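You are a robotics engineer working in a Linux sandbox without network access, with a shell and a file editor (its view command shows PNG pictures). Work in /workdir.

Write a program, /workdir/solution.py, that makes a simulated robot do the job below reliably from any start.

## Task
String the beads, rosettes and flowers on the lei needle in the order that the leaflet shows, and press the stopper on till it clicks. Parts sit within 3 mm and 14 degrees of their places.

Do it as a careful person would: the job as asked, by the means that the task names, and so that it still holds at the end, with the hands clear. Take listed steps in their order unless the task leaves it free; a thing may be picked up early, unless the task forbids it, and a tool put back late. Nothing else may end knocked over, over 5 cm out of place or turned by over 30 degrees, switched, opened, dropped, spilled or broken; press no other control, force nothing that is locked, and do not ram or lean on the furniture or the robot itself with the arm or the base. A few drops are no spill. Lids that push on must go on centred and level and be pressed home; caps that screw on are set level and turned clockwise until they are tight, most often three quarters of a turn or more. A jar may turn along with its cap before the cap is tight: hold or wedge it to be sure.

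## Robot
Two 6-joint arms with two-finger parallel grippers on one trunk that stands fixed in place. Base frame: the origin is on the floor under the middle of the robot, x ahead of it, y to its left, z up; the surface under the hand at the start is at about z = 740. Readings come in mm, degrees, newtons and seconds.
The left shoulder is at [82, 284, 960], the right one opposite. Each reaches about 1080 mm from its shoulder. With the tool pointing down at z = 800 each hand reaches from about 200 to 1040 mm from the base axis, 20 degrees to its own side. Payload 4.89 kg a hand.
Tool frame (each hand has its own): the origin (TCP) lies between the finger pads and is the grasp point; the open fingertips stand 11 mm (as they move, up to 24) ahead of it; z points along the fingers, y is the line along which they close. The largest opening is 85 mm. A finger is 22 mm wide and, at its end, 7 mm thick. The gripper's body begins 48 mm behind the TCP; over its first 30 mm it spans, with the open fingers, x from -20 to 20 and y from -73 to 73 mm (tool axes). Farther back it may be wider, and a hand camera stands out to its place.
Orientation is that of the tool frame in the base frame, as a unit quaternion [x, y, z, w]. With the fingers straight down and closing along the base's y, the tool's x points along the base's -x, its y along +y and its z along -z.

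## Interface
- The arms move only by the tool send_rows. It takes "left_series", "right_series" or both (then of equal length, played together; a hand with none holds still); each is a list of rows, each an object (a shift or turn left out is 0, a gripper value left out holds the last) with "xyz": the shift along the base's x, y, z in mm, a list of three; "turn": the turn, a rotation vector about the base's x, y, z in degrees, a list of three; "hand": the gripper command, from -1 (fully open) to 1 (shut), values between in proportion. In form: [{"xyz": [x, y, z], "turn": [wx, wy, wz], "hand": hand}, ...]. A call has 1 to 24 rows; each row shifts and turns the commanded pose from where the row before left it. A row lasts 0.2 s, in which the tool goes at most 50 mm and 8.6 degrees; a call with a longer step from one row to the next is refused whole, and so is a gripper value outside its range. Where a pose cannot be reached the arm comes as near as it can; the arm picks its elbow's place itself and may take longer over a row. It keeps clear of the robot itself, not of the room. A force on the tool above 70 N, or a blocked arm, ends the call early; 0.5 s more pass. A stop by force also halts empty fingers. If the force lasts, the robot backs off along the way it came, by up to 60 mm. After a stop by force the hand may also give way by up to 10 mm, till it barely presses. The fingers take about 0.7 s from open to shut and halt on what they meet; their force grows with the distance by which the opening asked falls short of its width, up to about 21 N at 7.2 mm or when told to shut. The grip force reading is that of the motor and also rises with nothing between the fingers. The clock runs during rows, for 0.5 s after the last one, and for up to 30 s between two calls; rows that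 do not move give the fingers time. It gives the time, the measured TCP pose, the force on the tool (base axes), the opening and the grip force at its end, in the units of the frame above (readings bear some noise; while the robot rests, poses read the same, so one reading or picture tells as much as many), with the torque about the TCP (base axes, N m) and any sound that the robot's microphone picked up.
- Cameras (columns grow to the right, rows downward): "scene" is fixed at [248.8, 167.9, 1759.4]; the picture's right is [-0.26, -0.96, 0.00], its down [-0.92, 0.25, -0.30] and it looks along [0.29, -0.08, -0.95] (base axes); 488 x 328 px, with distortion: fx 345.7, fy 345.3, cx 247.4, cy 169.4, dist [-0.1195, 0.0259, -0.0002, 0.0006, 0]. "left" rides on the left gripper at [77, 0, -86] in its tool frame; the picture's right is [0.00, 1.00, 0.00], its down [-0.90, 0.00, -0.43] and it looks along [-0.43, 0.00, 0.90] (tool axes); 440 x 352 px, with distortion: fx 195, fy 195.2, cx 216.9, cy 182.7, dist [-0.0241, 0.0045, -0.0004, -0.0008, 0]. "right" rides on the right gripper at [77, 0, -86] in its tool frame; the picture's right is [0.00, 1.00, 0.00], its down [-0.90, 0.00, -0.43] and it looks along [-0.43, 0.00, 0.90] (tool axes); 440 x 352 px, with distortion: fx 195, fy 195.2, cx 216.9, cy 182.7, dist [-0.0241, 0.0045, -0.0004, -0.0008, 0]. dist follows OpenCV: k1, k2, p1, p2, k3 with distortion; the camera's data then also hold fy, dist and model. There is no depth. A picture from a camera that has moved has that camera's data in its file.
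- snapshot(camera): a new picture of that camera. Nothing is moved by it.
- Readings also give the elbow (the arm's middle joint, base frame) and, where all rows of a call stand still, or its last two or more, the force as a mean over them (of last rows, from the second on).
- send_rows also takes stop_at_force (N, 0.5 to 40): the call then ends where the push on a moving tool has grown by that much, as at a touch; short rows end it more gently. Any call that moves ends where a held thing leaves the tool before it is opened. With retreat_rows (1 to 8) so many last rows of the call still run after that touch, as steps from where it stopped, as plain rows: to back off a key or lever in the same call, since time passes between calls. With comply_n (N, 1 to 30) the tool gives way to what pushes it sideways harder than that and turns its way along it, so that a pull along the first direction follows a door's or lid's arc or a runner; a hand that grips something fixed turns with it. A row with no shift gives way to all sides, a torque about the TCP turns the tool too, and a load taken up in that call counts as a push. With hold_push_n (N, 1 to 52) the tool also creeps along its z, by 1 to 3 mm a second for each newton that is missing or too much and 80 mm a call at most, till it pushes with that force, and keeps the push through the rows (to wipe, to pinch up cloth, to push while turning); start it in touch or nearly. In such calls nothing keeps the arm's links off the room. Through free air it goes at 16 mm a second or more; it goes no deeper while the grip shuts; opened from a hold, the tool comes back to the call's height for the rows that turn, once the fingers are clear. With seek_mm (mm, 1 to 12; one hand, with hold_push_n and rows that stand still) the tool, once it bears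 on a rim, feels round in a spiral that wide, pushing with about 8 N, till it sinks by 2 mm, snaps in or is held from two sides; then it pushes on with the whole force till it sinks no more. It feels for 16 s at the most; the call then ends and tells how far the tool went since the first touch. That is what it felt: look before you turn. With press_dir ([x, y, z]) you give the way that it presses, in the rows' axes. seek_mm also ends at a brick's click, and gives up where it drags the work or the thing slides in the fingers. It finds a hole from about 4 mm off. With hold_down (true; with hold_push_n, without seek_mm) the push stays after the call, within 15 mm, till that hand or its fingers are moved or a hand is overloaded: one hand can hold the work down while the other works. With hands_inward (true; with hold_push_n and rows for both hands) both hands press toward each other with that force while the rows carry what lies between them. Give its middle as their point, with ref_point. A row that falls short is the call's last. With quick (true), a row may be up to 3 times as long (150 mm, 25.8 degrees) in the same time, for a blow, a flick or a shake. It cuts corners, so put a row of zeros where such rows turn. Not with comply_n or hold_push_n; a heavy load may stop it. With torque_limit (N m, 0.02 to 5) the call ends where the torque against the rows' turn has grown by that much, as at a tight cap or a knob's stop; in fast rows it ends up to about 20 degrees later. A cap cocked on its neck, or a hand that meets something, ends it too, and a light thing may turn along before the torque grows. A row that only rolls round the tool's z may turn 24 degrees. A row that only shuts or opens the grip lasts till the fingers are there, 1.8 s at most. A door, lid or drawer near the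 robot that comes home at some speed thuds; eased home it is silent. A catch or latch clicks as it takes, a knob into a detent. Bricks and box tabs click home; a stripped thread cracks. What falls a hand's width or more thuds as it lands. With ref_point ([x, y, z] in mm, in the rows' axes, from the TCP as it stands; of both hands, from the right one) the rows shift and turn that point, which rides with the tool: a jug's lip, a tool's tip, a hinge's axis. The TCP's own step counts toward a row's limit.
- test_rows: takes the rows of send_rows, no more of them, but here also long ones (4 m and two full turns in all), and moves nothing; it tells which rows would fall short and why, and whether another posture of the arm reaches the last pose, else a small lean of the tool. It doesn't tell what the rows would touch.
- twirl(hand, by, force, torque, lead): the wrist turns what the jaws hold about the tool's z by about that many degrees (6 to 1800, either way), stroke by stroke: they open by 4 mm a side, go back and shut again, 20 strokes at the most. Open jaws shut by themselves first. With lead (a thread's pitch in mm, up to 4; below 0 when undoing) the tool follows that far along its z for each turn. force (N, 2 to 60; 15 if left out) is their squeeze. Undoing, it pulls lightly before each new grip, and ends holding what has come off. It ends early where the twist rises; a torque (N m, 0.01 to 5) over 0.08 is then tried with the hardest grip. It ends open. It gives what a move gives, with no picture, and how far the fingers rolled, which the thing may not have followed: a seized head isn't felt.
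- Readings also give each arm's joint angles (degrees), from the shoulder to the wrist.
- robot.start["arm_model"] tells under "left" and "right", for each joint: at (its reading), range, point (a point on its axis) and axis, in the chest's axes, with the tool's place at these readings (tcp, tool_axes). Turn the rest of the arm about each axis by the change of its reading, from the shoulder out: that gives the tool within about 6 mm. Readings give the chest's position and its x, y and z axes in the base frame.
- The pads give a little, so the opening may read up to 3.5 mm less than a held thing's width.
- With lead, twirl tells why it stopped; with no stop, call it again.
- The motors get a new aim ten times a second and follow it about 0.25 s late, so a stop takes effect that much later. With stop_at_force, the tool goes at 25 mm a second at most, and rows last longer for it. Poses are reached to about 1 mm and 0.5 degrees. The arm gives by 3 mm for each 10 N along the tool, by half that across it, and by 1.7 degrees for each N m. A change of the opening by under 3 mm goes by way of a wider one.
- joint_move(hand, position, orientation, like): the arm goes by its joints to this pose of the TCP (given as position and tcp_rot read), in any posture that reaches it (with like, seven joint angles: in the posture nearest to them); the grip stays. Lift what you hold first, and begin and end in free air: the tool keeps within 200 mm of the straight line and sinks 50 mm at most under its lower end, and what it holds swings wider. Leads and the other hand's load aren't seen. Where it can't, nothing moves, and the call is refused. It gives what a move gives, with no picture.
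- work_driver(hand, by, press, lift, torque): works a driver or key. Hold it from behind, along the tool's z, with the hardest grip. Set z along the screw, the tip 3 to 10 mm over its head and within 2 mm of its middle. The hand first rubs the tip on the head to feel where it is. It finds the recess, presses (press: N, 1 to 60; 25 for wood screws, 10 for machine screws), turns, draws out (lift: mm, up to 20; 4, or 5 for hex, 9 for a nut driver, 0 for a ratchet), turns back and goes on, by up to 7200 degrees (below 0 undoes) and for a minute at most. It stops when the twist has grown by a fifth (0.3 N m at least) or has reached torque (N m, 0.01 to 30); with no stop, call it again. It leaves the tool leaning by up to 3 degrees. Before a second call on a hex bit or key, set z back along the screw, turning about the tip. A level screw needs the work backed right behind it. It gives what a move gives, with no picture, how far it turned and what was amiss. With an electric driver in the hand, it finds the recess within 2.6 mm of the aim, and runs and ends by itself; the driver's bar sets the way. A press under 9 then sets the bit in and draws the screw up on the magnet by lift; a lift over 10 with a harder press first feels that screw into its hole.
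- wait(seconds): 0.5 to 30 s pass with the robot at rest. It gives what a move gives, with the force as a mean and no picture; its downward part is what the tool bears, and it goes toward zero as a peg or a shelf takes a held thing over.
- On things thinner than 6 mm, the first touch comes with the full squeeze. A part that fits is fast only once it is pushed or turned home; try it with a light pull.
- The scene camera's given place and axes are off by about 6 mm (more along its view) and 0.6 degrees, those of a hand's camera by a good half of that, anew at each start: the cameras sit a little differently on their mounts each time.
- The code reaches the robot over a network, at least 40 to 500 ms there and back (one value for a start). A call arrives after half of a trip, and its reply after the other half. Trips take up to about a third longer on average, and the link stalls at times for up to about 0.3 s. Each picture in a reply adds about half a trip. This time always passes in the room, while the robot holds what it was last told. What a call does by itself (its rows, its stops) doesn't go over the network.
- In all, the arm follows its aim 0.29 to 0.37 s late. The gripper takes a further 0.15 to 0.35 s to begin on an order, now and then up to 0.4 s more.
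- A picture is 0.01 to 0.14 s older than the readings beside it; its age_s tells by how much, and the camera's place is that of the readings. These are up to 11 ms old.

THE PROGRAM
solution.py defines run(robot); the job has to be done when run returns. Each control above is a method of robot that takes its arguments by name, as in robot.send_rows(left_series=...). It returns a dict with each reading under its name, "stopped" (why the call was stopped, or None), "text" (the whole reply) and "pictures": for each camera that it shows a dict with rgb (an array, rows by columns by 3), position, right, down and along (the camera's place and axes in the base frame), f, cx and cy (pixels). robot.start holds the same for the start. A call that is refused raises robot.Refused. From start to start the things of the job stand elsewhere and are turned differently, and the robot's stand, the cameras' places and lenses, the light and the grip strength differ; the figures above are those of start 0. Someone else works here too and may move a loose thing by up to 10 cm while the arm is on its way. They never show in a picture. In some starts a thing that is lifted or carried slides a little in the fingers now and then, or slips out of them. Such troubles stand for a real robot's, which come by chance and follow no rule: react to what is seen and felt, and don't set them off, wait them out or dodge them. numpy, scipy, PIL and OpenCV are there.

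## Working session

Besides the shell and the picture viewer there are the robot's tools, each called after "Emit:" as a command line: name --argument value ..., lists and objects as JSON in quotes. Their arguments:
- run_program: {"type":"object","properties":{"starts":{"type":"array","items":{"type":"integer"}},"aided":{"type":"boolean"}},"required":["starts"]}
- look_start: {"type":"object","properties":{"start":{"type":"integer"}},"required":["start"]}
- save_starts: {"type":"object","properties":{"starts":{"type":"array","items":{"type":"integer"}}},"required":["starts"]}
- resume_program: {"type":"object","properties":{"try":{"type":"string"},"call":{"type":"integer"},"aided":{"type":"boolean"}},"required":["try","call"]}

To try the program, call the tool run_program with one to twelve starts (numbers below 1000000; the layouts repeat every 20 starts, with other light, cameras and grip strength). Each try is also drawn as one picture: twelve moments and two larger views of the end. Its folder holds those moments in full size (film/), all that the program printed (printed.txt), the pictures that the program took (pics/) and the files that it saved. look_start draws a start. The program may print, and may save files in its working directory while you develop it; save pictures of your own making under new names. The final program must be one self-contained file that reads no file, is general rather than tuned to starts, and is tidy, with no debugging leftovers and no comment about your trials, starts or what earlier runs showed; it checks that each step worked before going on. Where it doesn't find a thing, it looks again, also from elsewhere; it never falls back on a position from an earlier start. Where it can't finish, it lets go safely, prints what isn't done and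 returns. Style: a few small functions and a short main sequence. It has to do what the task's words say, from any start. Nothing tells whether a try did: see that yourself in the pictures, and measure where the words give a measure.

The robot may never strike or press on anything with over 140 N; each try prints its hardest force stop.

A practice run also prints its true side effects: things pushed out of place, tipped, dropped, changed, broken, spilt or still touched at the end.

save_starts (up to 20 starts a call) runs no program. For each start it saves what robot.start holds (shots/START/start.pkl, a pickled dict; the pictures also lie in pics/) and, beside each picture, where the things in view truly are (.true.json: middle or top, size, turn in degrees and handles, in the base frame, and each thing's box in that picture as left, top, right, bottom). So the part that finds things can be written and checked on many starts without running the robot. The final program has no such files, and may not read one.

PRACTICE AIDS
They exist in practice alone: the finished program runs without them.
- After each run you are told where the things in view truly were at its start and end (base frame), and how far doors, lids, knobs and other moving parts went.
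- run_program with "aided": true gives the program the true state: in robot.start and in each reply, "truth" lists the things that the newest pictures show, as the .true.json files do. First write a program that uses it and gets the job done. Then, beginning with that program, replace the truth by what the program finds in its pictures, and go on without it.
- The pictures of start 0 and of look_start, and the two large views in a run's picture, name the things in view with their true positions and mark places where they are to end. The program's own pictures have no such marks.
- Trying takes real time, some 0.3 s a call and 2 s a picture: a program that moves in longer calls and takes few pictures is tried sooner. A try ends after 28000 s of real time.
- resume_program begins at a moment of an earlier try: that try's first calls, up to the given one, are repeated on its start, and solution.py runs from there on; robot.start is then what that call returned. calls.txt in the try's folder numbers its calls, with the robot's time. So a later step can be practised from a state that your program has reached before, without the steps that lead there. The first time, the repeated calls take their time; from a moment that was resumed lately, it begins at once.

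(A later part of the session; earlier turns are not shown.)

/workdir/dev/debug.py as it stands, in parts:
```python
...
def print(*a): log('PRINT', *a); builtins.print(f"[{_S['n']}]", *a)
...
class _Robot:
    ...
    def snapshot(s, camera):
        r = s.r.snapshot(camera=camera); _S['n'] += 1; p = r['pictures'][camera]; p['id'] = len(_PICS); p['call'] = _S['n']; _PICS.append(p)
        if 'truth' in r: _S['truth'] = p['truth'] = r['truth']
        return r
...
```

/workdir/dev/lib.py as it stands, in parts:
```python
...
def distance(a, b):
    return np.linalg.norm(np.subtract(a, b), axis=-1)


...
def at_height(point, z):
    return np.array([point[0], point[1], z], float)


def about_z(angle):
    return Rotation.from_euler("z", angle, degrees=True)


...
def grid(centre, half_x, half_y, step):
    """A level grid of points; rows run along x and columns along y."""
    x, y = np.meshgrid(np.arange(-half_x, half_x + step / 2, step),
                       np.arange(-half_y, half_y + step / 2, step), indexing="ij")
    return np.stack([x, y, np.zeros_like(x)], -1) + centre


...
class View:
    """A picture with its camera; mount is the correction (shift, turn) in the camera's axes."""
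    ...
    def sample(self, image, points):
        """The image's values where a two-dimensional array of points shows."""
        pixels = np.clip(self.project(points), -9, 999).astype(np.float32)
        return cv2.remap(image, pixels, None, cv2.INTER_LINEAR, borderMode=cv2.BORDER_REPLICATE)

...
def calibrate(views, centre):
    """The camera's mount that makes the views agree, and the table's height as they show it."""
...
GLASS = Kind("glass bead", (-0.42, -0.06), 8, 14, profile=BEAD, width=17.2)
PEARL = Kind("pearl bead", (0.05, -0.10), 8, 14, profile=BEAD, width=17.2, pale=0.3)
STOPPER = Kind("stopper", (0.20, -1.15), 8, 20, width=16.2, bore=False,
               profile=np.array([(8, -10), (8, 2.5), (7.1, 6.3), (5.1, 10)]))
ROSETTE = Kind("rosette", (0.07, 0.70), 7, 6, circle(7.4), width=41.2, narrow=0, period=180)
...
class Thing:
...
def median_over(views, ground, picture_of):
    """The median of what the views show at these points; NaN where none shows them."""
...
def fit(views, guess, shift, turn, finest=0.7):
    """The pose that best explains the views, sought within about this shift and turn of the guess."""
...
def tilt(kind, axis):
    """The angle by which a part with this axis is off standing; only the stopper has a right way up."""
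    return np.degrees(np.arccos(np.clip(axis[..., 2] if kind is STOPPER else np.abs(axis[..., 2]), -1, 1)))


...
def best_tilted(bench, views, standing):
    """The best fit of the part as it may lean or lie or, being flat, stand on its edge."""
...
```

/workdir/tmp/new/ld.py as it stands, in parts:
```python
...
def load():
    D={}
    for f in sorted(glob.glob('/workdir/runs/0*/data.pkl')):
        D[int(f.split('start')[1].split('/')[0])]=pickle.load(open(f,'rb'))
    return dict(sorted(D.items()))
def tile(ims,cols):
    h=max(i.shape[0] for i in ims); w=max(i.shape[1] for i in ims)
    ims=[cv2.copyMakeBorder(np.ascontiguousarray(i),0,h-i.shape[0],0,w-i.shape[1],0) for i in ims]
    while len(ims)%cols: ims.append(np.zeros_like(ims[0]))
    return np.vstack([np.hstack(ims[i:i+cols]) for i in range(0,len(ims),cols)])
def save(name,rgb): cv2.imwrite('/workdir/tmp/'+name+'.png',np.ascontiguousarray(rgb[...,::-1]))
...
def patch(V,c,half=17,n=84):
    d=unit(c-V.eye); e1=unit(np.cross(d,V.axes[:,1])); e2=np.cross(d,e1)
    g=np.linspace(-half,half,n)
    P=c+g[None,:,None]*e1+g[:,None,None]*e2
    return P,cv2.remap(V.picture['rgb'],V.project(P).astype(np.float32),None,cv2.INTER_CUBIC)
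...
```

View /workdir/runs/021_start52/film.png

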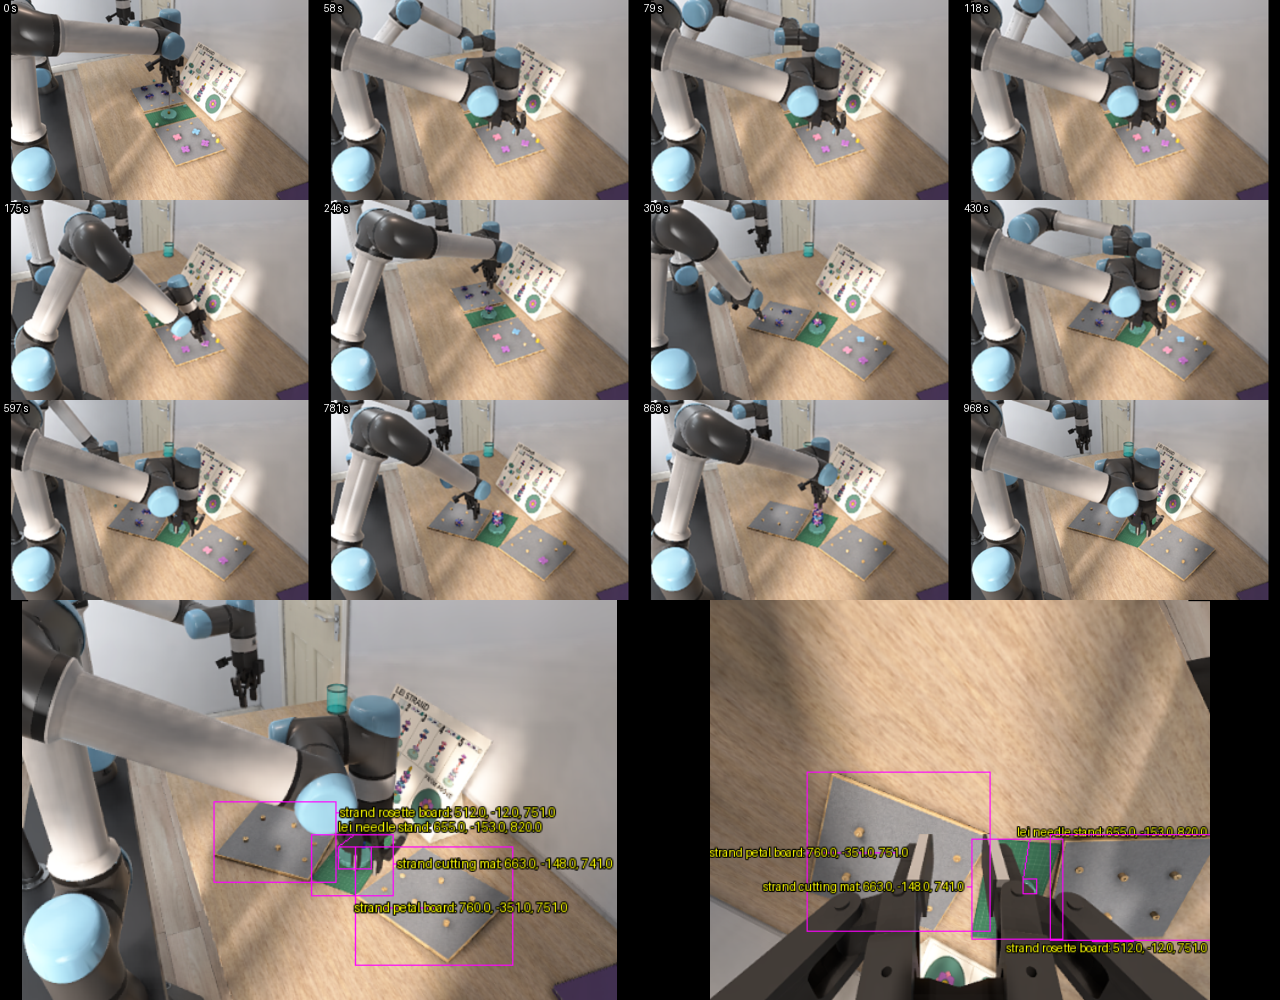

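```bash
cd /workdir; ls runs/021_start52 runs/021_start52/film; ls runs/021_start52/pics | wc -l; ls runs/021_start52/pics | head -8; cat runs/021_start52/printed.txt | head; head -5 runs/021_start52/calls.txt
```

```text
runs/021_start52:
calls.txt
film
film.png
pics
printed.txt
solution.py

runs/021_start52/film:
00_0s.png
01_58s.png
02_79s.png
03_118s.png
04_175s.png
05_246s.png
06_309s.png
07_430s.png
08_597s.png
09_781s.png
10_868s.png
11_968s.png
376
000_left.json
000_left.png
000_right.json
000_right.png
000_scene.json
000_scene.png
002_left.json
002_left.png
Trying again: the rosette is not where it was.
1 1.5 s send_rows
2 1.6 s snapshot
3 1.8 s snapshot
4 4.2 s send_rows
5 4.4 s snapshot
```

```bash
cd /workdir && awk '$2>=236 && $2<=312' runs/021_start52/calls.txt | tr '\n' ';'; echo; python - <<'E'
import json,glob,re,cv2,numpy as np
calls={int(l.split()[0]):float(l.split()[1]) for l in open('runs/021_start52/calls.txt') if l[0].isdigit()}
fs=sorted(glob.glob('runs/021_start52/pics/*.png')); print([f.split('/')[-1] for f in fs[40:80]])
print(open(fs[60].replace('.png','.json')).read()[:900])
E
```

```text
143 236.5 s send_rows;144 238.0 s send_rows;145 242.2 s send_rows;146 242.3 s snapshot;147 243.9 s send_rows;148 244.0 s snapshot;149 246.1 s send_rows;150 246.2 s snapshot;151 248.2 s send_rows;152 249.3 s send_rows;153 254.1 s send_rows;154 257.2 s send_rows;155 258.7 s send_rows;156 260.7 s send_rows;157 261.8 s send_rows;158 261.9 s snapshot;159 264.8 s send_rows;160 267.1 s send_rows;161 267.2 s snapshot;162 268.6 s send_rows;163 268.8 s snapshot;164 270.6 s send_rows;165 270.7 s snapshot;166 275.4 s send_rows;167 276.8 s send_rows;168 277.1 s snapshot;169 279.2 s send_rows;170 281.0 s send_rows;171 282.5 s send_rows;172 284.0 s send_rows;173 287.2 s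 send_rows;174 289.1 s send_rows;175 290.2 s send_rows;176 291.4 s send_rows;177 293.0 s send_rows;178 294.5 s send_rows;179 297.5 s send_rows;180 300.6 s send_rows;181 300.7 s snapshot;182 302.1 s send_rows;183 302.3 s snapshot;184 304.1 s send_rows;185 304.2 s snapshot;186 308.6 s send_rows;187 308.8 s snapshot;188 310.4 s send_rows;189 310.5 s snapshot;
['114_left.png', '116_left.png', '118_left.png', '122_right.png', '124_right.png', '126_right.png', '130_right.png', '137_right.png', '139_right.png', '141_right.png', '153_right.png', '155_right.png', '157_right.png', '160_right.png', '162_right.png', '166_right.png', '173_right.png', '175_right.png', '178_right.png', '187_right.png', '190_left.png', '192_left.png', '194_left.png', '198_left.png', '212_right.png', '214_right.png', '216_right.png', '219_right.png', '221_right.png', '223_right.png', '226_left.png', '227_right.png', '229_left.png', '230_right.png', '233_left.png', '234_right.png', '236_left.png', '237_right.png', '239_left.png', '240_right.png']
{"position": [618.4, 243.0, 891.2], "right": [0.0015, 1.0, 0.0001], "down": [0.9031, -0.0014, 0.4294], "along": [0.4294, -0.0005, -0.9031], "f": 195.0, "cx": 216.9, "cy": 182.7, "fy": 195.2, "dist": [-0.0241, 0.0045, -0.0004, -0.0008, 0], "model": "radial", "age_s": 0.118}
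```

```bash
cd /workdir/tmp && cat > seq.py <<'E'
from ld import *
import json,glob,sys
run,a,b=sys.argv[1],int(sys.argv[2]),int(sys.argv[3])
snaps=[l.split() for l in open(f'../runs/{run}/calls.txt') if 'snapshot' in l]
fs=[f for f in sorted(glob.glob(f'../runs/{run}/pics/*.png')) if '/000_' not in f]
ims=[]
for f,c in zip(fs,snaps):
    if a<=int(c[0])<=b:
        im=cv2.imread(f)[...,::-1].copy(); j=json.load(open(f[:-3]+'json'))
        cv2.putText(im,f"{c[0]} {c[1]}s {f.split('_')[-1][0]} {np.round(j['position']).astype(int)}",(3,16),0,.55,(255,255,0),2); ims.append(im)
print(len(fs),len(snaps),len(ims)); save('o',tile(ims,int(sys.argv[4]) if len(sys.argv)>4 else 4))
E
python seq.py 021_start52 146 198
```

```text
185 185 18
```

View /workdir/tmp/o.png

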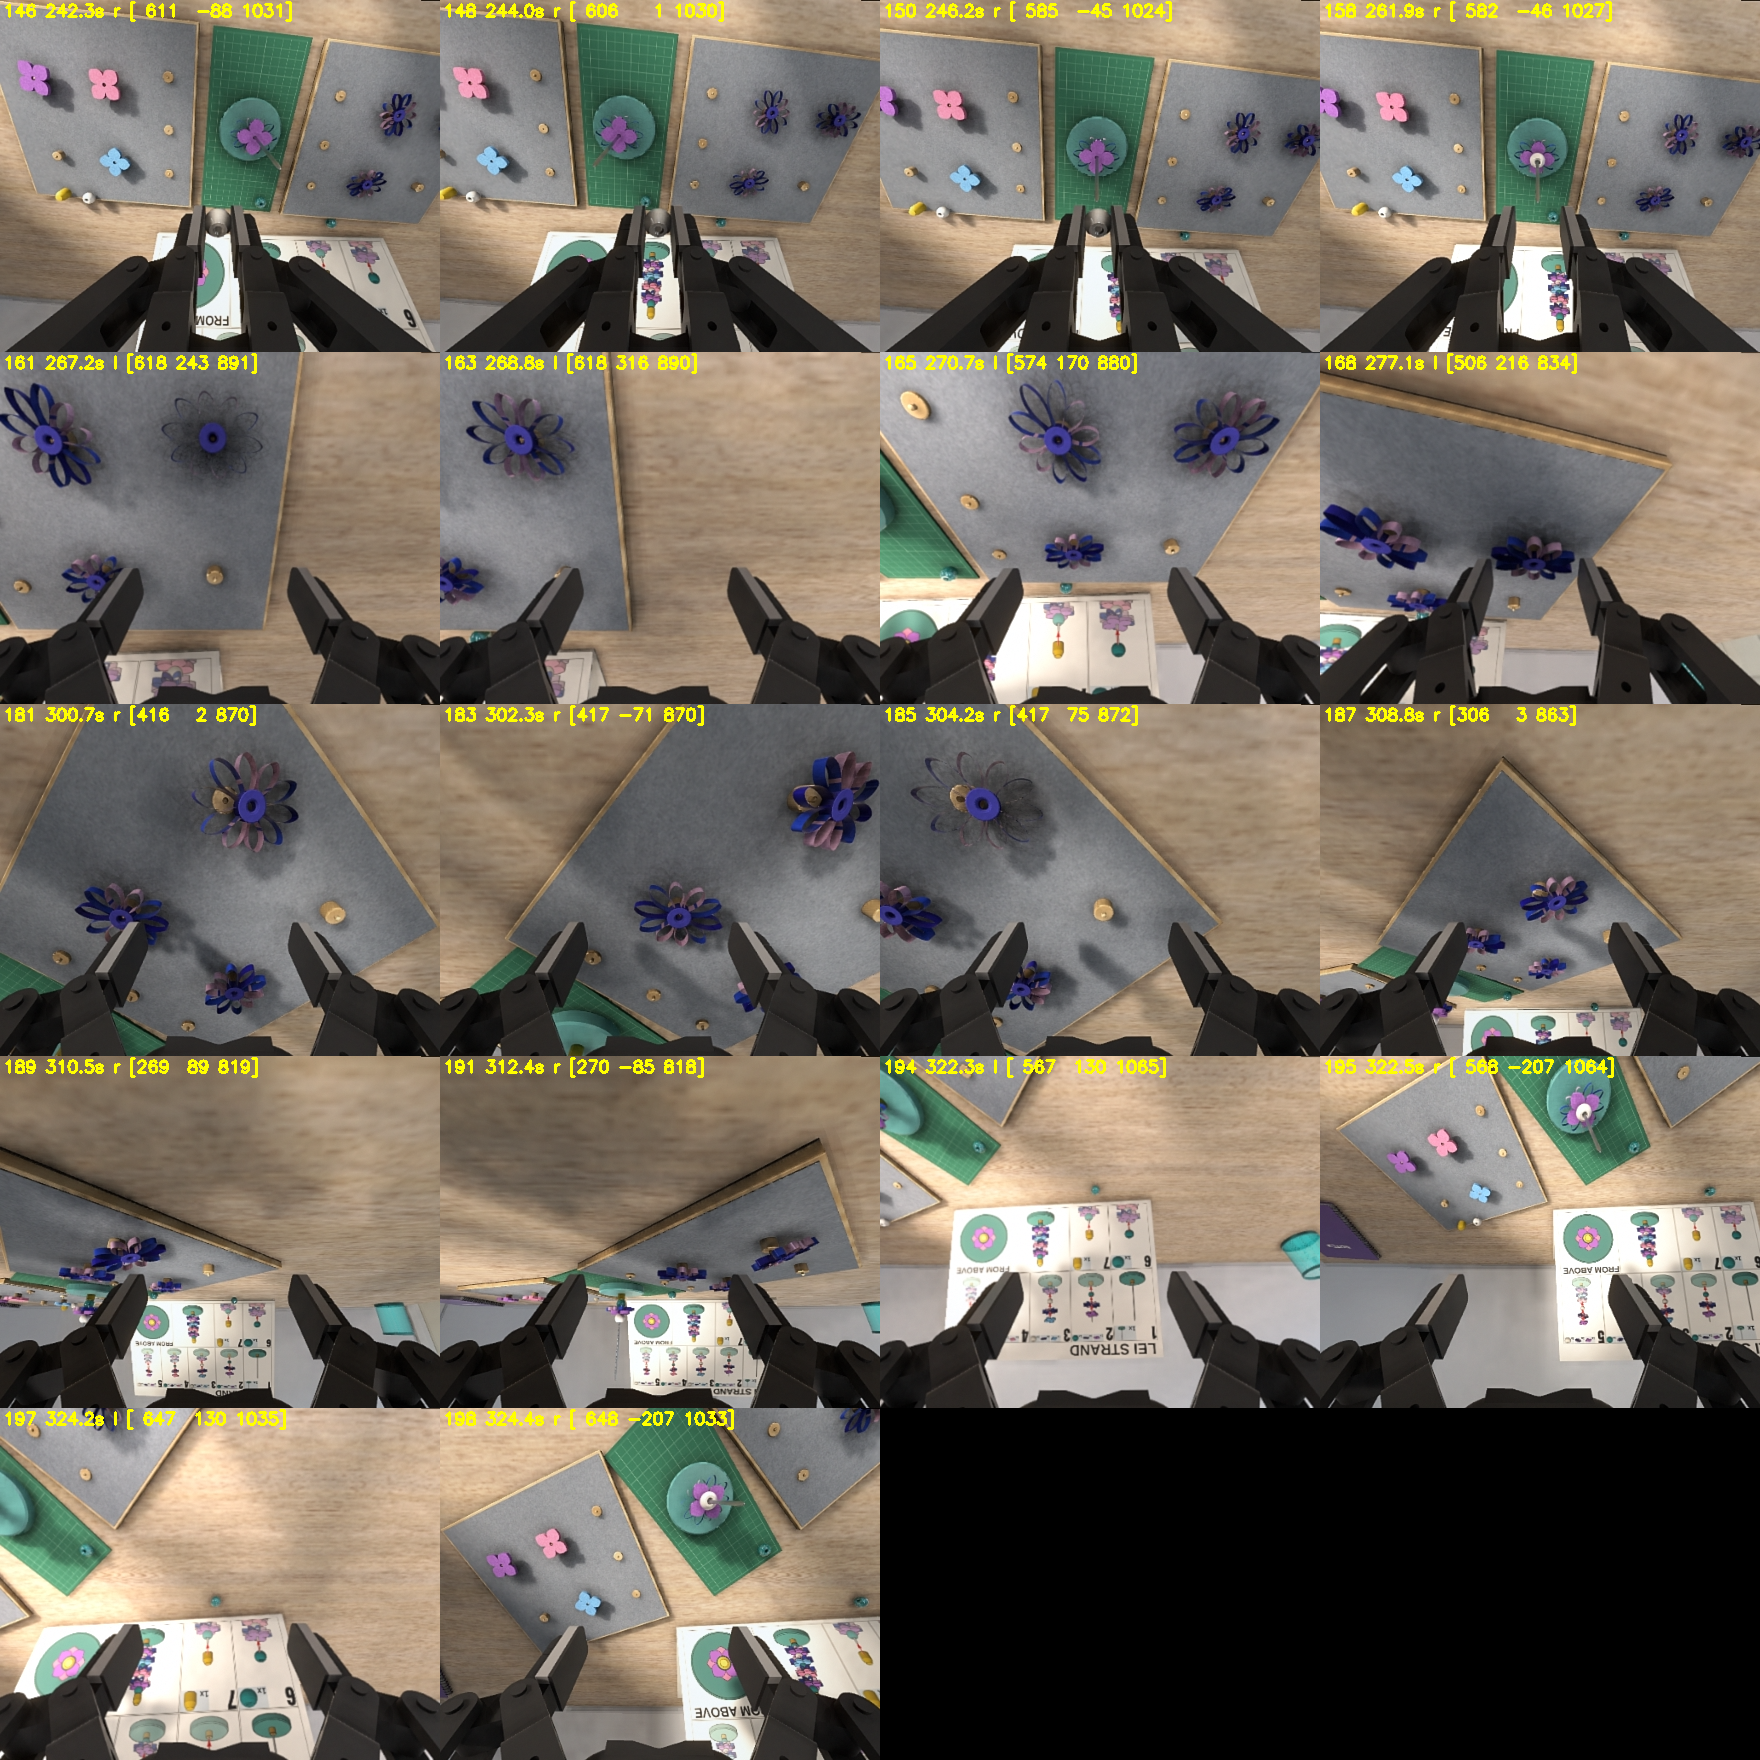

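```bash
cd /workdir/tmp && cat > rp.py <<'E'
from ld import *
import json,glob,types
def load_run(run):
    snaps=[int(l.split()[0]) for l in open(f'/workdir/runs/{run}/calls.txt') if 'snapshot' in l]
    fs=[f for f in sorted(glob.glob(f'/workdir/runs/{run}/pics/*.png')) if '/000_' not in f]
    P={}
    for f,c in zip(fs,snaps):
        j={k:np.array(v) if isinstance(v,list) else v for k,v in json.load(open(f[:-3]+'json')).items()}
        j['rgb']=cv2.imread(f)[...,::-1].copy(); j['arm']=f.split('_')[-1][:-4]; P[c]=j
    return P
def cal(P,mid):
    out={}
    for a,side in (('left',1),('right',-1)):
        own=[View(p,width=85) for c,p in P.items() if p['arm']==a and 3<c<=31][:9]
        felt=grid(mid+(0,203*side,10),100,100,5)
        m,l=calibrate(own,at_height(felt.mean((0,1)),740))
        out[a]=m,np.nanmedian(median_over(own,felt,lambda view:view.sample(view.hue,felt)),(0,1))
    return out
E
cat > t52.py <<'E'
from rp import *
P=load_run('021_start52'); C=cal(P,np.array([670,-40,740.])); pickle.dump(C,open('c52.pkl','wb')); print(C)
V=[View(P[c],C['left'][0],85,C['left'][1]) for c in (161,163,165)]
b=types.SimpleNamespace(table=740.)
for _ in range(12):
    st=fit(V,Thing(ROSETTE,np.array([621,241,761.])),(6,6,9),(0,0,120)); p=best_tilted(b,V,st)
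    print(st.centre,round(st.yaw),st.score,'|',p.centre,round(p.yaw),round(tilt(ROSETTE,p.axis)),p.score)
for y in range(-90,90,6):
    print(y,fit(V,Thing(ROSETTE,np.array([620,241,762.]),about_z(y)),(1,1,1),(0,0,0)).score.mean().round(2),end='; ')
v=View(P[168],C['left'][0]); print('\nhand yaw',np.degrees(np.arctan2(-v.axes[0,0],v.axes[1,0])))
E
python t52.py
```

```text
{'left': (array([ 1.35,  0.88,  8.41, -0.12, -0.11,  0.24]), array([0.01, 0.03], dtype=float32)), 'right': (array([-0.75, -0.76,  5.79,  0.03, -0.04, -0.08]), array([0.  , 0.01], dtype=float32))}
[620.77 242.06 762.45] -100 [1.45 1.81 1.88] | [620.84 242.04 762.34] -100 0 [1.45 1.81 1.87]
[620.82 241.99 762.38] -100 [1.45 1.81 1.87] | [620.78 242.06 762.5 ] -100 0 [1.45 1.81 1.87]
[620.8  242.05 762.47] 80 [1.45 1.81 1.87] | [620.78 242.06 762.49] 80 0 [1.45 1.81 1.88]
[620.83 242.06 762.38] 80 [1.45 1.81 1.87] | [620.8  242.03 762.5 ] 80 0 [1.45 1.82 1.87]
[620.8  242.04 762.51] -100 [1.45 1.81 1.86] | [620.81 242.05 762.38] -100 0 [1.45 1.81 1.87]
[620.81 242.09 762.38] 80 [1.46 1.81 1.87] | [620.79 242.03 762.48] 80 0 [1.45 1.81 1.88]
[620.78 242.07 762.5 ] -100 [1.45 1.81 1.87] | [620.82 242.06 762.4 ] -100 0 [1.45 1.81 1.88]
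[620.78 242.04 762.47] 80 [1.45 1.81 1.88] | [620.8  242.07 762.4 ] 80 0 [1.45 1.81 1.88]
[620.81 242.04 762.43] 80 [1.45 1.81 1.88] | [620.82 242.06 762.41] 80 0 [1.46 1.81 1.87]
[620.76 242.06 762.36] 80 [1.44 1.8  1.89] | [620.81 242.03 762.44] 80 0 [1.45 1.81 1.87]
[620.83 242.08 762.38] -100 [1.45 1.81 1.87] | [620.79 242.03 762.44] -100 0 [1.45 1.82 1.87]
[620.79 242.01 762.43] -100 [1.45 1.81 1.87] | [620.78 242.05 762.47] -100 0 [1.45 1.81 1.88]
-90 0.88; -84 0.99; -78 0.79; -72 0.93; -66 1.15; -60 0.87; -54 0.87; -48 0.97; -42 0.89; -36 1.12; -30 1.02; -24 0.91; -18 0.95; -12 0.89; -6 0.93; 0 0.93; 6 0.88; 12 1.15; 18 1.0; 24 0.94; 30 0.94; 36 0.76; 42 0.97; 48 1.16; 54 0.84; 60 0.92; 66 0.94; 72 0.79; 78 1.57; 84 1.19; 
hand yaw 13.040980085816052
```

```bash
cd /workdir; cat > solution.py <<'E'
import numpy as np
def show(tag, r):
    print(tag, {k: r[k] for k in ('left_position','left_contact_force','left_moment','left_grip_width','left_grip_force')})
def run(robot):
    show('start', robot.start); print(robot.start['text'][:100])
    show('wait', robot.wait(seconds=1))
    for c in ('left', 'right'):
        r = robot.snapshot(camera=c)
        print([(t['name'], t['centre'], t.get('yaw'), t.get('tilt')) for t in r['truth'] if 'rosette' in t['name']])
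    show('up', robot.send_rows(left_series=[{'xyz': [0, 0, 5]}] * 4 + [{}] * 4))
    r = robot.snapshot(camera='left')
    print([(t['name'], t['centre'], t.get('yaw'), t.get('tilt')) for t in r['truth'] if 'rosette' in t['name']])
E
```

```text
(no output)
```

Emit:
resume_program --try "021_start52" --call 172 --aided true

```text
start 52: the program ran to its end; ended at 289 s after 5 calls; force stops 0; side effects: strand rosette is still touched; strand loops10 is still touched; picture: runs/022_start52/film.png
truly, at the start (base frame, mm): glass bead middle [773.0, -3.0, 750.0], turned 174.0 degrees; ribbon rosette middle [720.0, 149.0, 762.0], turned -73.0 degrees; lei flower middle [620.0, -311.0, 761.0], turned -56.0 degrees; pearl bead middle [572.0, -92.0, 750.0], turned -135.0 degrees; ribbon rosette middle [720.0, 241.0, 762.0], turned -22.0 degrees; lei flower middle [720.0, -226.0, 761.0], turned -5.0 degrees; glass bead middle [804.0, 128.0, 749.0], turned -158.0 degrees; ribbon rosette middle [620.0, 149.0, 762.0], turned 29.0 degrees; lei flower middle [620.0, -226.0, 761.0], turned 46.0 degrees; pearl bead middle [787.0, -278.0, 757.0], turned 50.0 degrees; ribbon rosette middle [620.0, 241.0, 762.0], turned 80.0 degrees; lei flower middle [720.0, -311.0, 761.0], turned 97.0 degrees; glass bead middle [719.0, 332.0, 747.0], turned 31.0 degrees; needle stopper middle [784.0, -317.0, 760.0], turned 78.0 degrees; strand petal board middle [670.0, -243.0, 751.0], turned -90.0 degrees; lei needle stand middle [660.0, -40.0, 820.0], turned -90.0 degrees
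truly, at the end (base frame, mm): glass bead middle [773.0, -3.0, 750.0], turned 173.0 degrees; ribbon rosette middle [708.0, 153.0, 791.0], turned -72.0 degrees; lei flower middle [620.0, -311.0, 761.0], turned -56.0 degrees; lei flower middle [720.0, -226.0, 761.0], turned -5.0 degrees; ribbon rosette middle [609.0, 152.0, 791.0], turned 29.0 degrees; lei flower middle [620.0, -226.0, 761.0], turned 46.0 degrees; pearl bead middle [787.0, -278.0, 757.0], turned 50.0 degrees; ribbon rosette middle [615.0, 238.0, 832.0], turned 28.0 degrees; needle stopper middle [784.0, -317.0, 760.0], turned 78.0 degrees; strand rosette board middle [658.0, 170.0, 785.0], turned -89.0 degrees; strand petal board middle [670.0, -243.0, 751.0], turned -90.0 degrees; lei needle stand middle [660.0, -39.0, 820.0], turned -90.0 degrees; strand cutting mat middle [670.0, -40.0, 741.0], turned -90.0 degrees; strand leaflet middle [941.0, 41.0, 873.0], turned -86.0 degrees
start {'left_position': [601.0, 237.9, 813.4], 'left_contact_force': [0.2, 0.1, -3.6], 'left_moment': [0.07, 0.01, 0.0], 'left_grip_width': 18.0, 'left_grip_force': 21.4}
clock: 284.0
left_position: [601.0, 237.9, 813.4]
left_tcp_rot: [-0.114, 0.97, 0.027, 0.214]
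left_co
wait {'left_position': [601.1, 238.0, 813.6], 'left_contact_force': [0.2, -0.7, -3.5], 'left_moment': [0.02, 0.0, 0.0], 'left_grip_width': 18.0, 'left_grip_force': 21.3}
[('ribbon rosette', [708.0, 152.0, 781.0], -71.0, 10), ('ribbon rosette', [660.0, -40.0, 786.0], -89.0, 0), ('ribbon rosette', [608.0, 150.0, 781.0], 30.0, 10), ('ribbon rosette', [614.0, 235.0, 813.0], 18.0, 88), ('strand rosette board', [658.0, 168.0, 773.0], -89.0, 10)]
[('ribbon rosette', [708.0, 152.0, 781.0], -71.0, 10), ('ribbon rosette', [660.0, -40.0, 786.0], -89.0, 0), ('ribbon rosette', [608.0, 150.0, 781.0], 30.0, 10), ('ribbon rosette', [614.0, 235.0, 813.0], 18.0, 88), ('strand rosette board', [658.0, 168.0, 773.0], -89.0, 10)]
up {'left_position': [602.2, 238.8, 833.1], 'left_contact_force': [0.4, 0.8, -3.4], 'left_moment': [-0.05, 0.0, -0.07], 'left_grip_width': 18.0, 'left_grip_force': 22.0}
[('ribbon rosette', [708.0, 153.0, 791.0], -72.0, 15), ('ribbon rosette', [660.0, -40.0, 786.0], -89.0, 0), ('ribbon rosette', [609.0, 152.0, 791.0], 29.0, 15), ('ribbon rosette', [615.0, 238.0, 832.0], 28.0, 82), ('strand rosette board', [658.0, 170.0, 785.0], -89.0, 15)]
```

```bash
cd /workdir/tmp && cat > mv2.py <<'E'
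import pickle,glob,numpy as np
def walk(o):
    if isinstance(o,dict):
        if 'truth' in o and isinstance(o['truth'],list): yield o['truth']
        for k,v in o.items():
            if k!='truth': yield from walk(v)
    elif isinstance(o,(list,tuple)):
        if o and isinstance(o[0],dict) and 'name' in o[0] and 'centre' in o[0]: yield o
        else:
            for v in o: yield from walk(v)
for f in sorted(glob.glob('../runs/0*/data.pkl')):
    D=pickle.load(open(f,'rb')); seen={}
    for T in walk(D):
        for t in T: seen.setdefault(t['name'],set()).add((*t['centre'],t.get('yaw'),t.get('tilt')))
    n={'glass bead':3,'pearl bead':2,'ribbon rosette':4,'lei flower':4}
    print(f[8:19],{k:sorted(v) for k,v in seen.items() if len(v)>n.get(k,1)})
E
python mv2.py | cut -c1-700; cd ..; grep -h -A2 "w [0-9.]* [23][0-9]\.[0-9] *$" runs/01[79]*/log.txt | python -c "
import sys,re,numpy as np
F=[np.array(m.group(1).split(),float) for l in sys.stdin if (m:=re.search(r'> [lr] 4  \[.*?\] F \[(.*?)\] w \S+ [23]\d',l))]
F=np.array(F); print(len(F),F.mean(0),F.std(0),np.sort(F[:,2])[:8])"; grep -h -B6 "PRINT" runs/017*/log.txt | cut -c1-200
```

```text
009_start28 {'glass bead': [(574.0, 81.0, 750.0, 109.0, 0), (576.0, 132.0, 750.0, 112.0, 0), (777.0, 168.0, 750.0, 60.0, 0), (835.0, 318.0, 748.0, 57.0, 123)], 'needle stopper': [(740.0, 142.0, 753.0, 69.0, 0), (740.0, 142.0, 753.0, 70.0, 0)]}
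010_start20 {}
010_start22 {}
010_start23 {}
010_start24 {}
010_start25 {}
010_start27 {}
010_start29 {}
010_start31 {}
010_start32 {'pearl bead': [(572.0, -92.0, 750.0, -135.0, 0), (578.0, -91.0, 750.0, -134.0, 0), (787.0, -278.0, 757.0, 50.0, 0)]}
010_start34 {}
010_start36 {'needle stopper': [(868.0, -91.0, 748.0, 54.0, 90), (899.0, -167.0, 748.0, 64.0, 93)]}
010_start39 {'needle stopper': [(826.0, -109.0, 758.0, 21.0, 88), (831.0, -126.0, 760.0, -19.0, 0)]}
412 [0.02427184 0.01796117 0.00218447] [0.63291068 0.53577611 0.74798765] [-1.7 -1.3 -1.3 -1.3 -1.2 -1.2 -1.2 -1.1]
[ 193  344.8]  =inspect pics[61, 62, 63] <rosette [670.17 289.51 762.83] ax[0. 0. 1.] yaw-99 s[1.08 0.8  0.64]> TRUE err[ 0.17 -0.49  0.83] yaw80.0 tilt0 gain 0.051
[ 193  344.8]  pick  left <rosette [670.17 289.51 762.83] ax[0. 0. 1.] yaw-99 s[1.08 0.8  0.64]>
[ 193  344.8]   =choose_grip [[669.07 282.78 777.44  80.7   25.  ],41.2]
[ 194  349.2]      > l 11  [666.3 268.5 806.2] F [ 0.3 -0.2  0.9] w 53.2 0.2 
[ 195  350.6]      > l 3  [667.8 276.6 789.8] F [0.7 0.5 0.6] w 53.2 0.1 
[ 196  350.6]   fit pics[64] <rosette [669.42 286.42 762.83] ax[0. 0. 1.] yaw-99 s[0.57]> d [-0.75 -3.09  0.  ] TRUE err[-0.58 -3.58  0.83] yaw80.0 tilt0
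[ 196  350.6] PRINT Trying again: the rosette has moved.
```

```bash
cd /workdir/tmp
cat > t48.py <<'E'
from rp import *
for run in ('021_start48','021_start43'):
    P=load_run(run); T={int(l.split()[0]):l.split()[1] for l in open(f'../runs/{run}/calls.txt') if l[0].isdigit()}
    print(run,' '.join(f"{c}{p['arm'][0]}({p['position'][0]:.0f},{p['position'][1]:.0f},{p['position'][2]:.0f})" for c,p in P.items() if (run[-2:]=='48' and 160<c<480) or (run[-2:]=='43' and c>455)))
E
python t48.py
```

```text
021_start48 162l(574,281,1063) 163r(574,-57,1067) 165l(653,281,1035) 166r(652,-57,1038) 168l(671,442,1040) 169r(671,-216,1044) 171l(588,431,1059) 172r(590,-204,1061) 174l(548,311,1061) 175r(549,-86,1064) 178l(582,109,1024) 180l(419,78,880) 182l(369,4,881) 184l(368,150,881) 186l(297,76,815) 188l(484,117,881) 190l(424,223,814) 193l(368,89,878) 205l(421,75,876) 207l(369,2,876) 209l(370,148,876) 211l(299,75,810) 213l(486,114,876) 215l(425,220,811) 221l(409,153,867) 233l(421,76,876) 235l(370,2,876) 237l(369,148,876) 239l(298,76,812) 241l(486,115,876) 243l(424,220,811) 247l(398,146,867) 259l(421,76,877) 261l(370,3,877) 263l(370,148,877) 265l(299,76,811) 267l(486,115,877) 269l(425,220,811) 272l(352,114,867) 284l(422,76,878) 286l(371,4,878) 288l(370,148,878) 292l(347,83,866) 298l(602,72,1029) 300l(610,159,1028) 302l(581,116,1022) 310l(583,115,1025) 312l(578,450,891) 314l(614,304,916) 316l(504,304,884) 320l(598,272,835) 327l(614,162,1022) 329l(702,162,1022) 331l(658,222,974) 340l(659,186,1025) 342l(659,186,1025) 345r(718,-161,891) 347r(668,-234,892) 349r(718,-89,890) 354r(626,-88,836) 360r(654,40,1025) 362r(590,104,1024) 364r(579,30,975) 375r(607,55,1027) 377r(607,55,1027) 379r(787,-194,884) 381r(736,-48,883) 383r(695,-193,857) 386r(711,-120,877) 392r(614,60,1033) 394r(606,150,1032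) 396r(585,103,1026) 405r(584,104,1026) 408l(619,299,890) 410l(572,223,882) 412l(507,382,884) 419l(514,241,833) 425l(653,179,1023) 427l(591,116,1022) 429l(578,189,973) 436l(603,164,1025) 438l(603,164,1025) 441r(719,-74,891) 443r(669,-147,891) 445r(668,-2,892) 449r(631,-153,836) 455r(607,63,1025) 457r(608,153,1025) 459r(547,110,976) 467r(583,110,1025) 469r(583,110,1025) 472l(722,169,881) 474l(771,84,906) 476l(770,256,907)
021_start43 462r(481,114,1013) 473r(482,114,1026) 475r(482,114,1026) 478l(400,76,882) 480l(437,223,856) 482l(357,186,817) 485l(403,118,868) 491l(502,76,1032) 493l(509,165,1033) 495l(481,124,1028) 504l(484,124,1026) 506l(421,211,883) 508l(369,140,882) 510l(371,286,882) 513l(345,208,870) 519l(515,165,1035) 521l(508,75,1034) 523l(487,123,1028) 528l(484,122,1022) 534l(486,124,1020) 539l(491,122,1021) 543l(485,123,1020) 548l(488,124,1022) 554l(487,122,1022) 562l(488,123,1022) 570l(482,123,1022) 580l(473,289,1066) 581r(471,-49,1064) 583l(551,290,1035) 584r(549,-52,1037) 586l(569,448,1041) 587r(567,-212,1043) 589l(487,438,1061) 590r(485,-200,1059) 592l(445,319,1063) 593r(444,-81,1063) 596l(484,120,1026) 598l(321,83,881) 600l(269,9,882) 602l(269,155,880) 606l(246,82,870) 612l(504,77,1034) 614l(512,166,1033) 616l(483,124,1028) 627l(484,122,1024)
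```

```bash
cd /workdir/tmp && cat > t48b.py <<'E'
from rp import *
P=load_run('021_start48'); C=cal(P,np.array([670,110,740.])); b=types.SimpleNamespace(table=740.)
T={int(l.split()[0]):float(l.split()[1]) for l in open('../runs/021_start48/calls.txt') if l[0].isdigit()}
cs=[c for c,p in P.items() if 33<=c<=292 and not 160<c<177]
print(' '.join(f"{c}({P[c]['position'][0]:.0f},{P[c]['position'][1]:.0f},{P[c]['position'][2]:.0f})" for c in cs if c<160))
ims=[]
for ids in ((180,182,184,186,188,190),(205,207,209,211,213,215),(233,235,237,239,241,243),(259,261,263,265,267,269),(284,286,288)):
    V=[View(P[c],C['left'][0],85,C['left'][1]) for c in ids]
    g=P[ids[0]]['position']*(1,1,0)+(3,0,748)
    st=fit(V,Thing(GLASS,g),(6,6,9),(0,0,0)); p=best_tilted(b,V,st); print(ids[0],st.centre,st.score.mean().round(2),p.centre,p.axis,round(tilt(GLASS,p.axis)),p.score)
    row=[cv2.resize(patch(v,p.centre,17,84)[1],(210,210),interpolation=cv2.INTER_CUBIC) for v in V]; ims+=row+[row[0]*0]*(6-len(row))
save('o',tile(ims,6))
E
python t48b.py
```

```text
33(749,352,883) 35(767,231,907) 37(706,246,816) 39(744,467,829) 41(816,450,942) 43(686,318,817) 47(773,317,880) 59(421,75,876) 61(369,2,877) 63(369,148,876) 65(298,76,812) 67(486,114,876) 69(426,220,811) 73(378,4,866) 85(420,77,876) 87(369,3,876) 89(368,148,876) 91(299,75,811) 93(484,115,875) 95(423,221,810) 99(408,-0,866) 111(420,75,876) 113(369,2,876) 115(370,147,876) 117(299,75,811) 119(485,115,876) 121(424,220,811) 124(384,142,866) 136(421,75,876) 138(370,3,876) 140(370,148,876) 142(299,76,812) 144(485,115,876) 146(424,220,810) 149(403,148,867)
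180 [421.62  75.08 747.43] 0.51 [421.89  76.11 747.95] [-0.77  0.23 -0.6 ] 53 [0.78 0.59 0.58 0.58 0.93 0.52]
205 [409.03  75.68 747.85] 0.59 [408.95  76.49 747.84] [-0.01  0.31 -0.95] 18 [0.68 0.71 0.71 0.58 0.69 0.46]
233 [426.77  75.04 747.51] 0.6 [426.64  75.75 747.56] [ 0.06 -0.18  0.98] 11 [0.76 0.72 0.7  0.47 0.68 0.52]
259 [425.29  72.93 747.71] 0.6 [424.51  73.42 747.82] [-0.85  0.5   0.18] 80 [0.59 0.56 0.79 0.68 0.57 0.69]
284 [424.23  83.37 746.71] 0.89 [424.55  83.57 746.8 ] [-0.09 -0.08  0.99] 7 [0.93 0.92 0.89]
```

View /workdir/tmp/o.png

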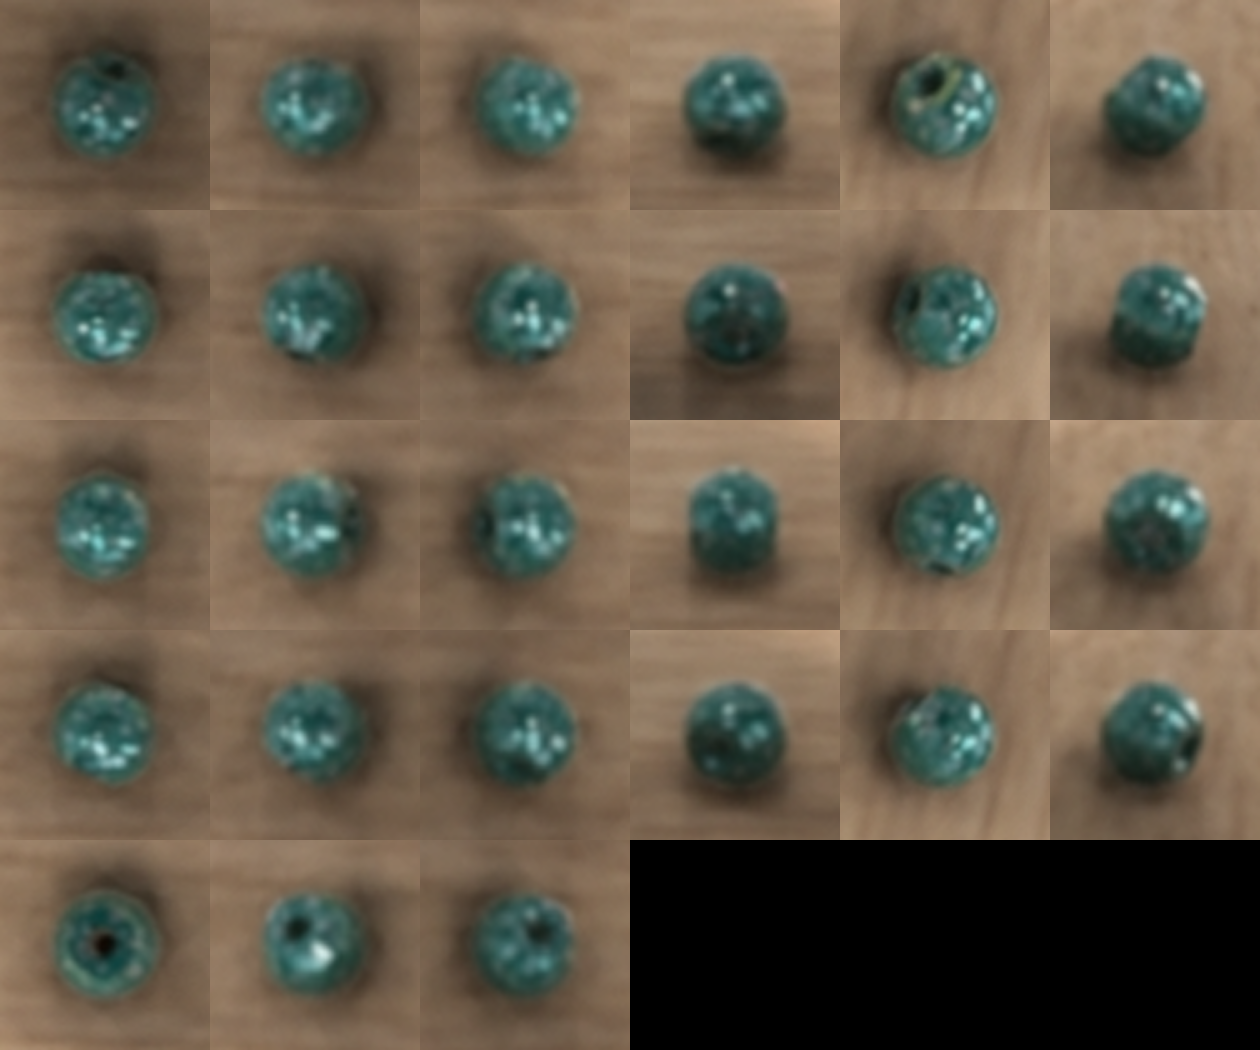

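```bash
cd /workdir/tmp && cat > bead_data.py <<'E'
from rp import *
import re
K={k.name:k for k in (GLASS,PEARL,STOPPER)}
rows=[]
for run in sorted(glob.glob('../runs/01[3-9]_*')):
    try: R=pickle.load(open(run+'/pics.pkl','rb'))
    except Exception: continue
    P=R['pics']; L=open(run+'/log.txt').read().split('\n')
    if not P or 'truth' not in P[0]: continue
    for i,l in enumerate(L):
        m=re.search(r'\[ *(\d+) .*\] +inspect +(\w+) <([a-z ]+) \[(.*?)\]',l)
        if not m or m.group(3) not in K: continue
        c0=int(m.group(1)); j=i+1
        while j<len(L)-1 and '=inspect' not in L[j] and 'PRINT' not in L[j]: j+=1
        try: c1=int(L[j][1:5])
        except Exception: continue
        pics=[p for p in P if c0<p['call']<=c1]
        g=np.array(m.group(4).split(),float)
        if len(pics)<3: continue
        T=[t for t in pics[-1]['truth'] if m.group(3) in t['name']]
        if not T: continue
        t=min(T,key=lambda t:distance(t['centre'],g))
        if distance(t['centre'],g)>15: continue
        rows.append((run[-11:],c0,m.group(3),[{k:v for k,v in p.items() if k!='truth'} for p in pics],R['mount'][m.group(2)],R['cast'][m.group(2)],g,t))
P=load_run('021_start48'); C=cal(P,np.array([670,110,740.]))
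for ids,g,tl in (((33,35,37,39,41,43),(835,318,748),57),((59,61,63,65,67,69),None,None),((85,87,89,91,93,95),None,None),((111,113,115,117,119,121),None,None),((136,138,140,142,144,146),None,None),((180,182,184,186,188,190),None,55),((205,207,209,211,213,215),(409,76,748),88),((233,235,237,239,241,243),None,88),((259,261,263,265,267,269),None,80),((284,286,288),None,0)):
    g=np.array(g or (424,75,748),float)
    rows.append(('021_start48',ids[0],'glass bead',[P[c] for c in ids],*C['left'],g,{'centre':None,'tilt':tl}))
pickle.dump(rows,open('bead.pkl','wb'))
import collections; print(collections.Counter((r[2],len(r[3]),(r[-1].get('tilt') or 0)%180>5) for r in rows)); print([ (r[-1]) for r in rows if (r[-1].get('tilt') or 0)%180>5][:3])
E
python bead_data.py; ls -la bead.pkl; rm -f insp_old.txt; free -m | head -2
```

```text
Counter({('glass bead', 3, False): 93, ('pearl bead', 3, False): 68, ('glass bead', 6, True): 29, ('stopper', 3, False): 23, ('pearl bead', 6, True): 6, ('glass bead', 6, False): 4, ('stopper', 6, True): 3, ('stopper', 3, True): 2, ('glass bead', 3, True): 2, ('glass bead', 5, True): 1, ('pearl bead', 3, True): 1})
[{'name': 'glass bead', 'centre': [906.0, 312.0, 748.0], 'size': [18.0, 18.0, 14.0], 'yaw': -77.0, 'tilt': 90, 'foot_top_z': [737.0, 760.0]}, {'name': 'needle stopper', 'centre': [626.0, -392.0, 748.0], 'size': [16.0, 16.0, 20.0], 'yaw': 8.0, 'tilt': 90, 'foot_top_z': [738.0, 758.0]}, {'name': 'glass bead', 'centre': [906.0, 312.0, 748.0], 'size': [18.0, 18.0, 14.0], 'yaw': -77.0, 'tilt': 90, 'foot_top_z': [737.0, 760.0]}]
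-rw-r--r-- 1 agent agent 383347721 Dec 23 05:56 bead.pkl
               total        used        free      shared  buff/cache   available
Mem:            3987         388        1060          13        2783        3599
```

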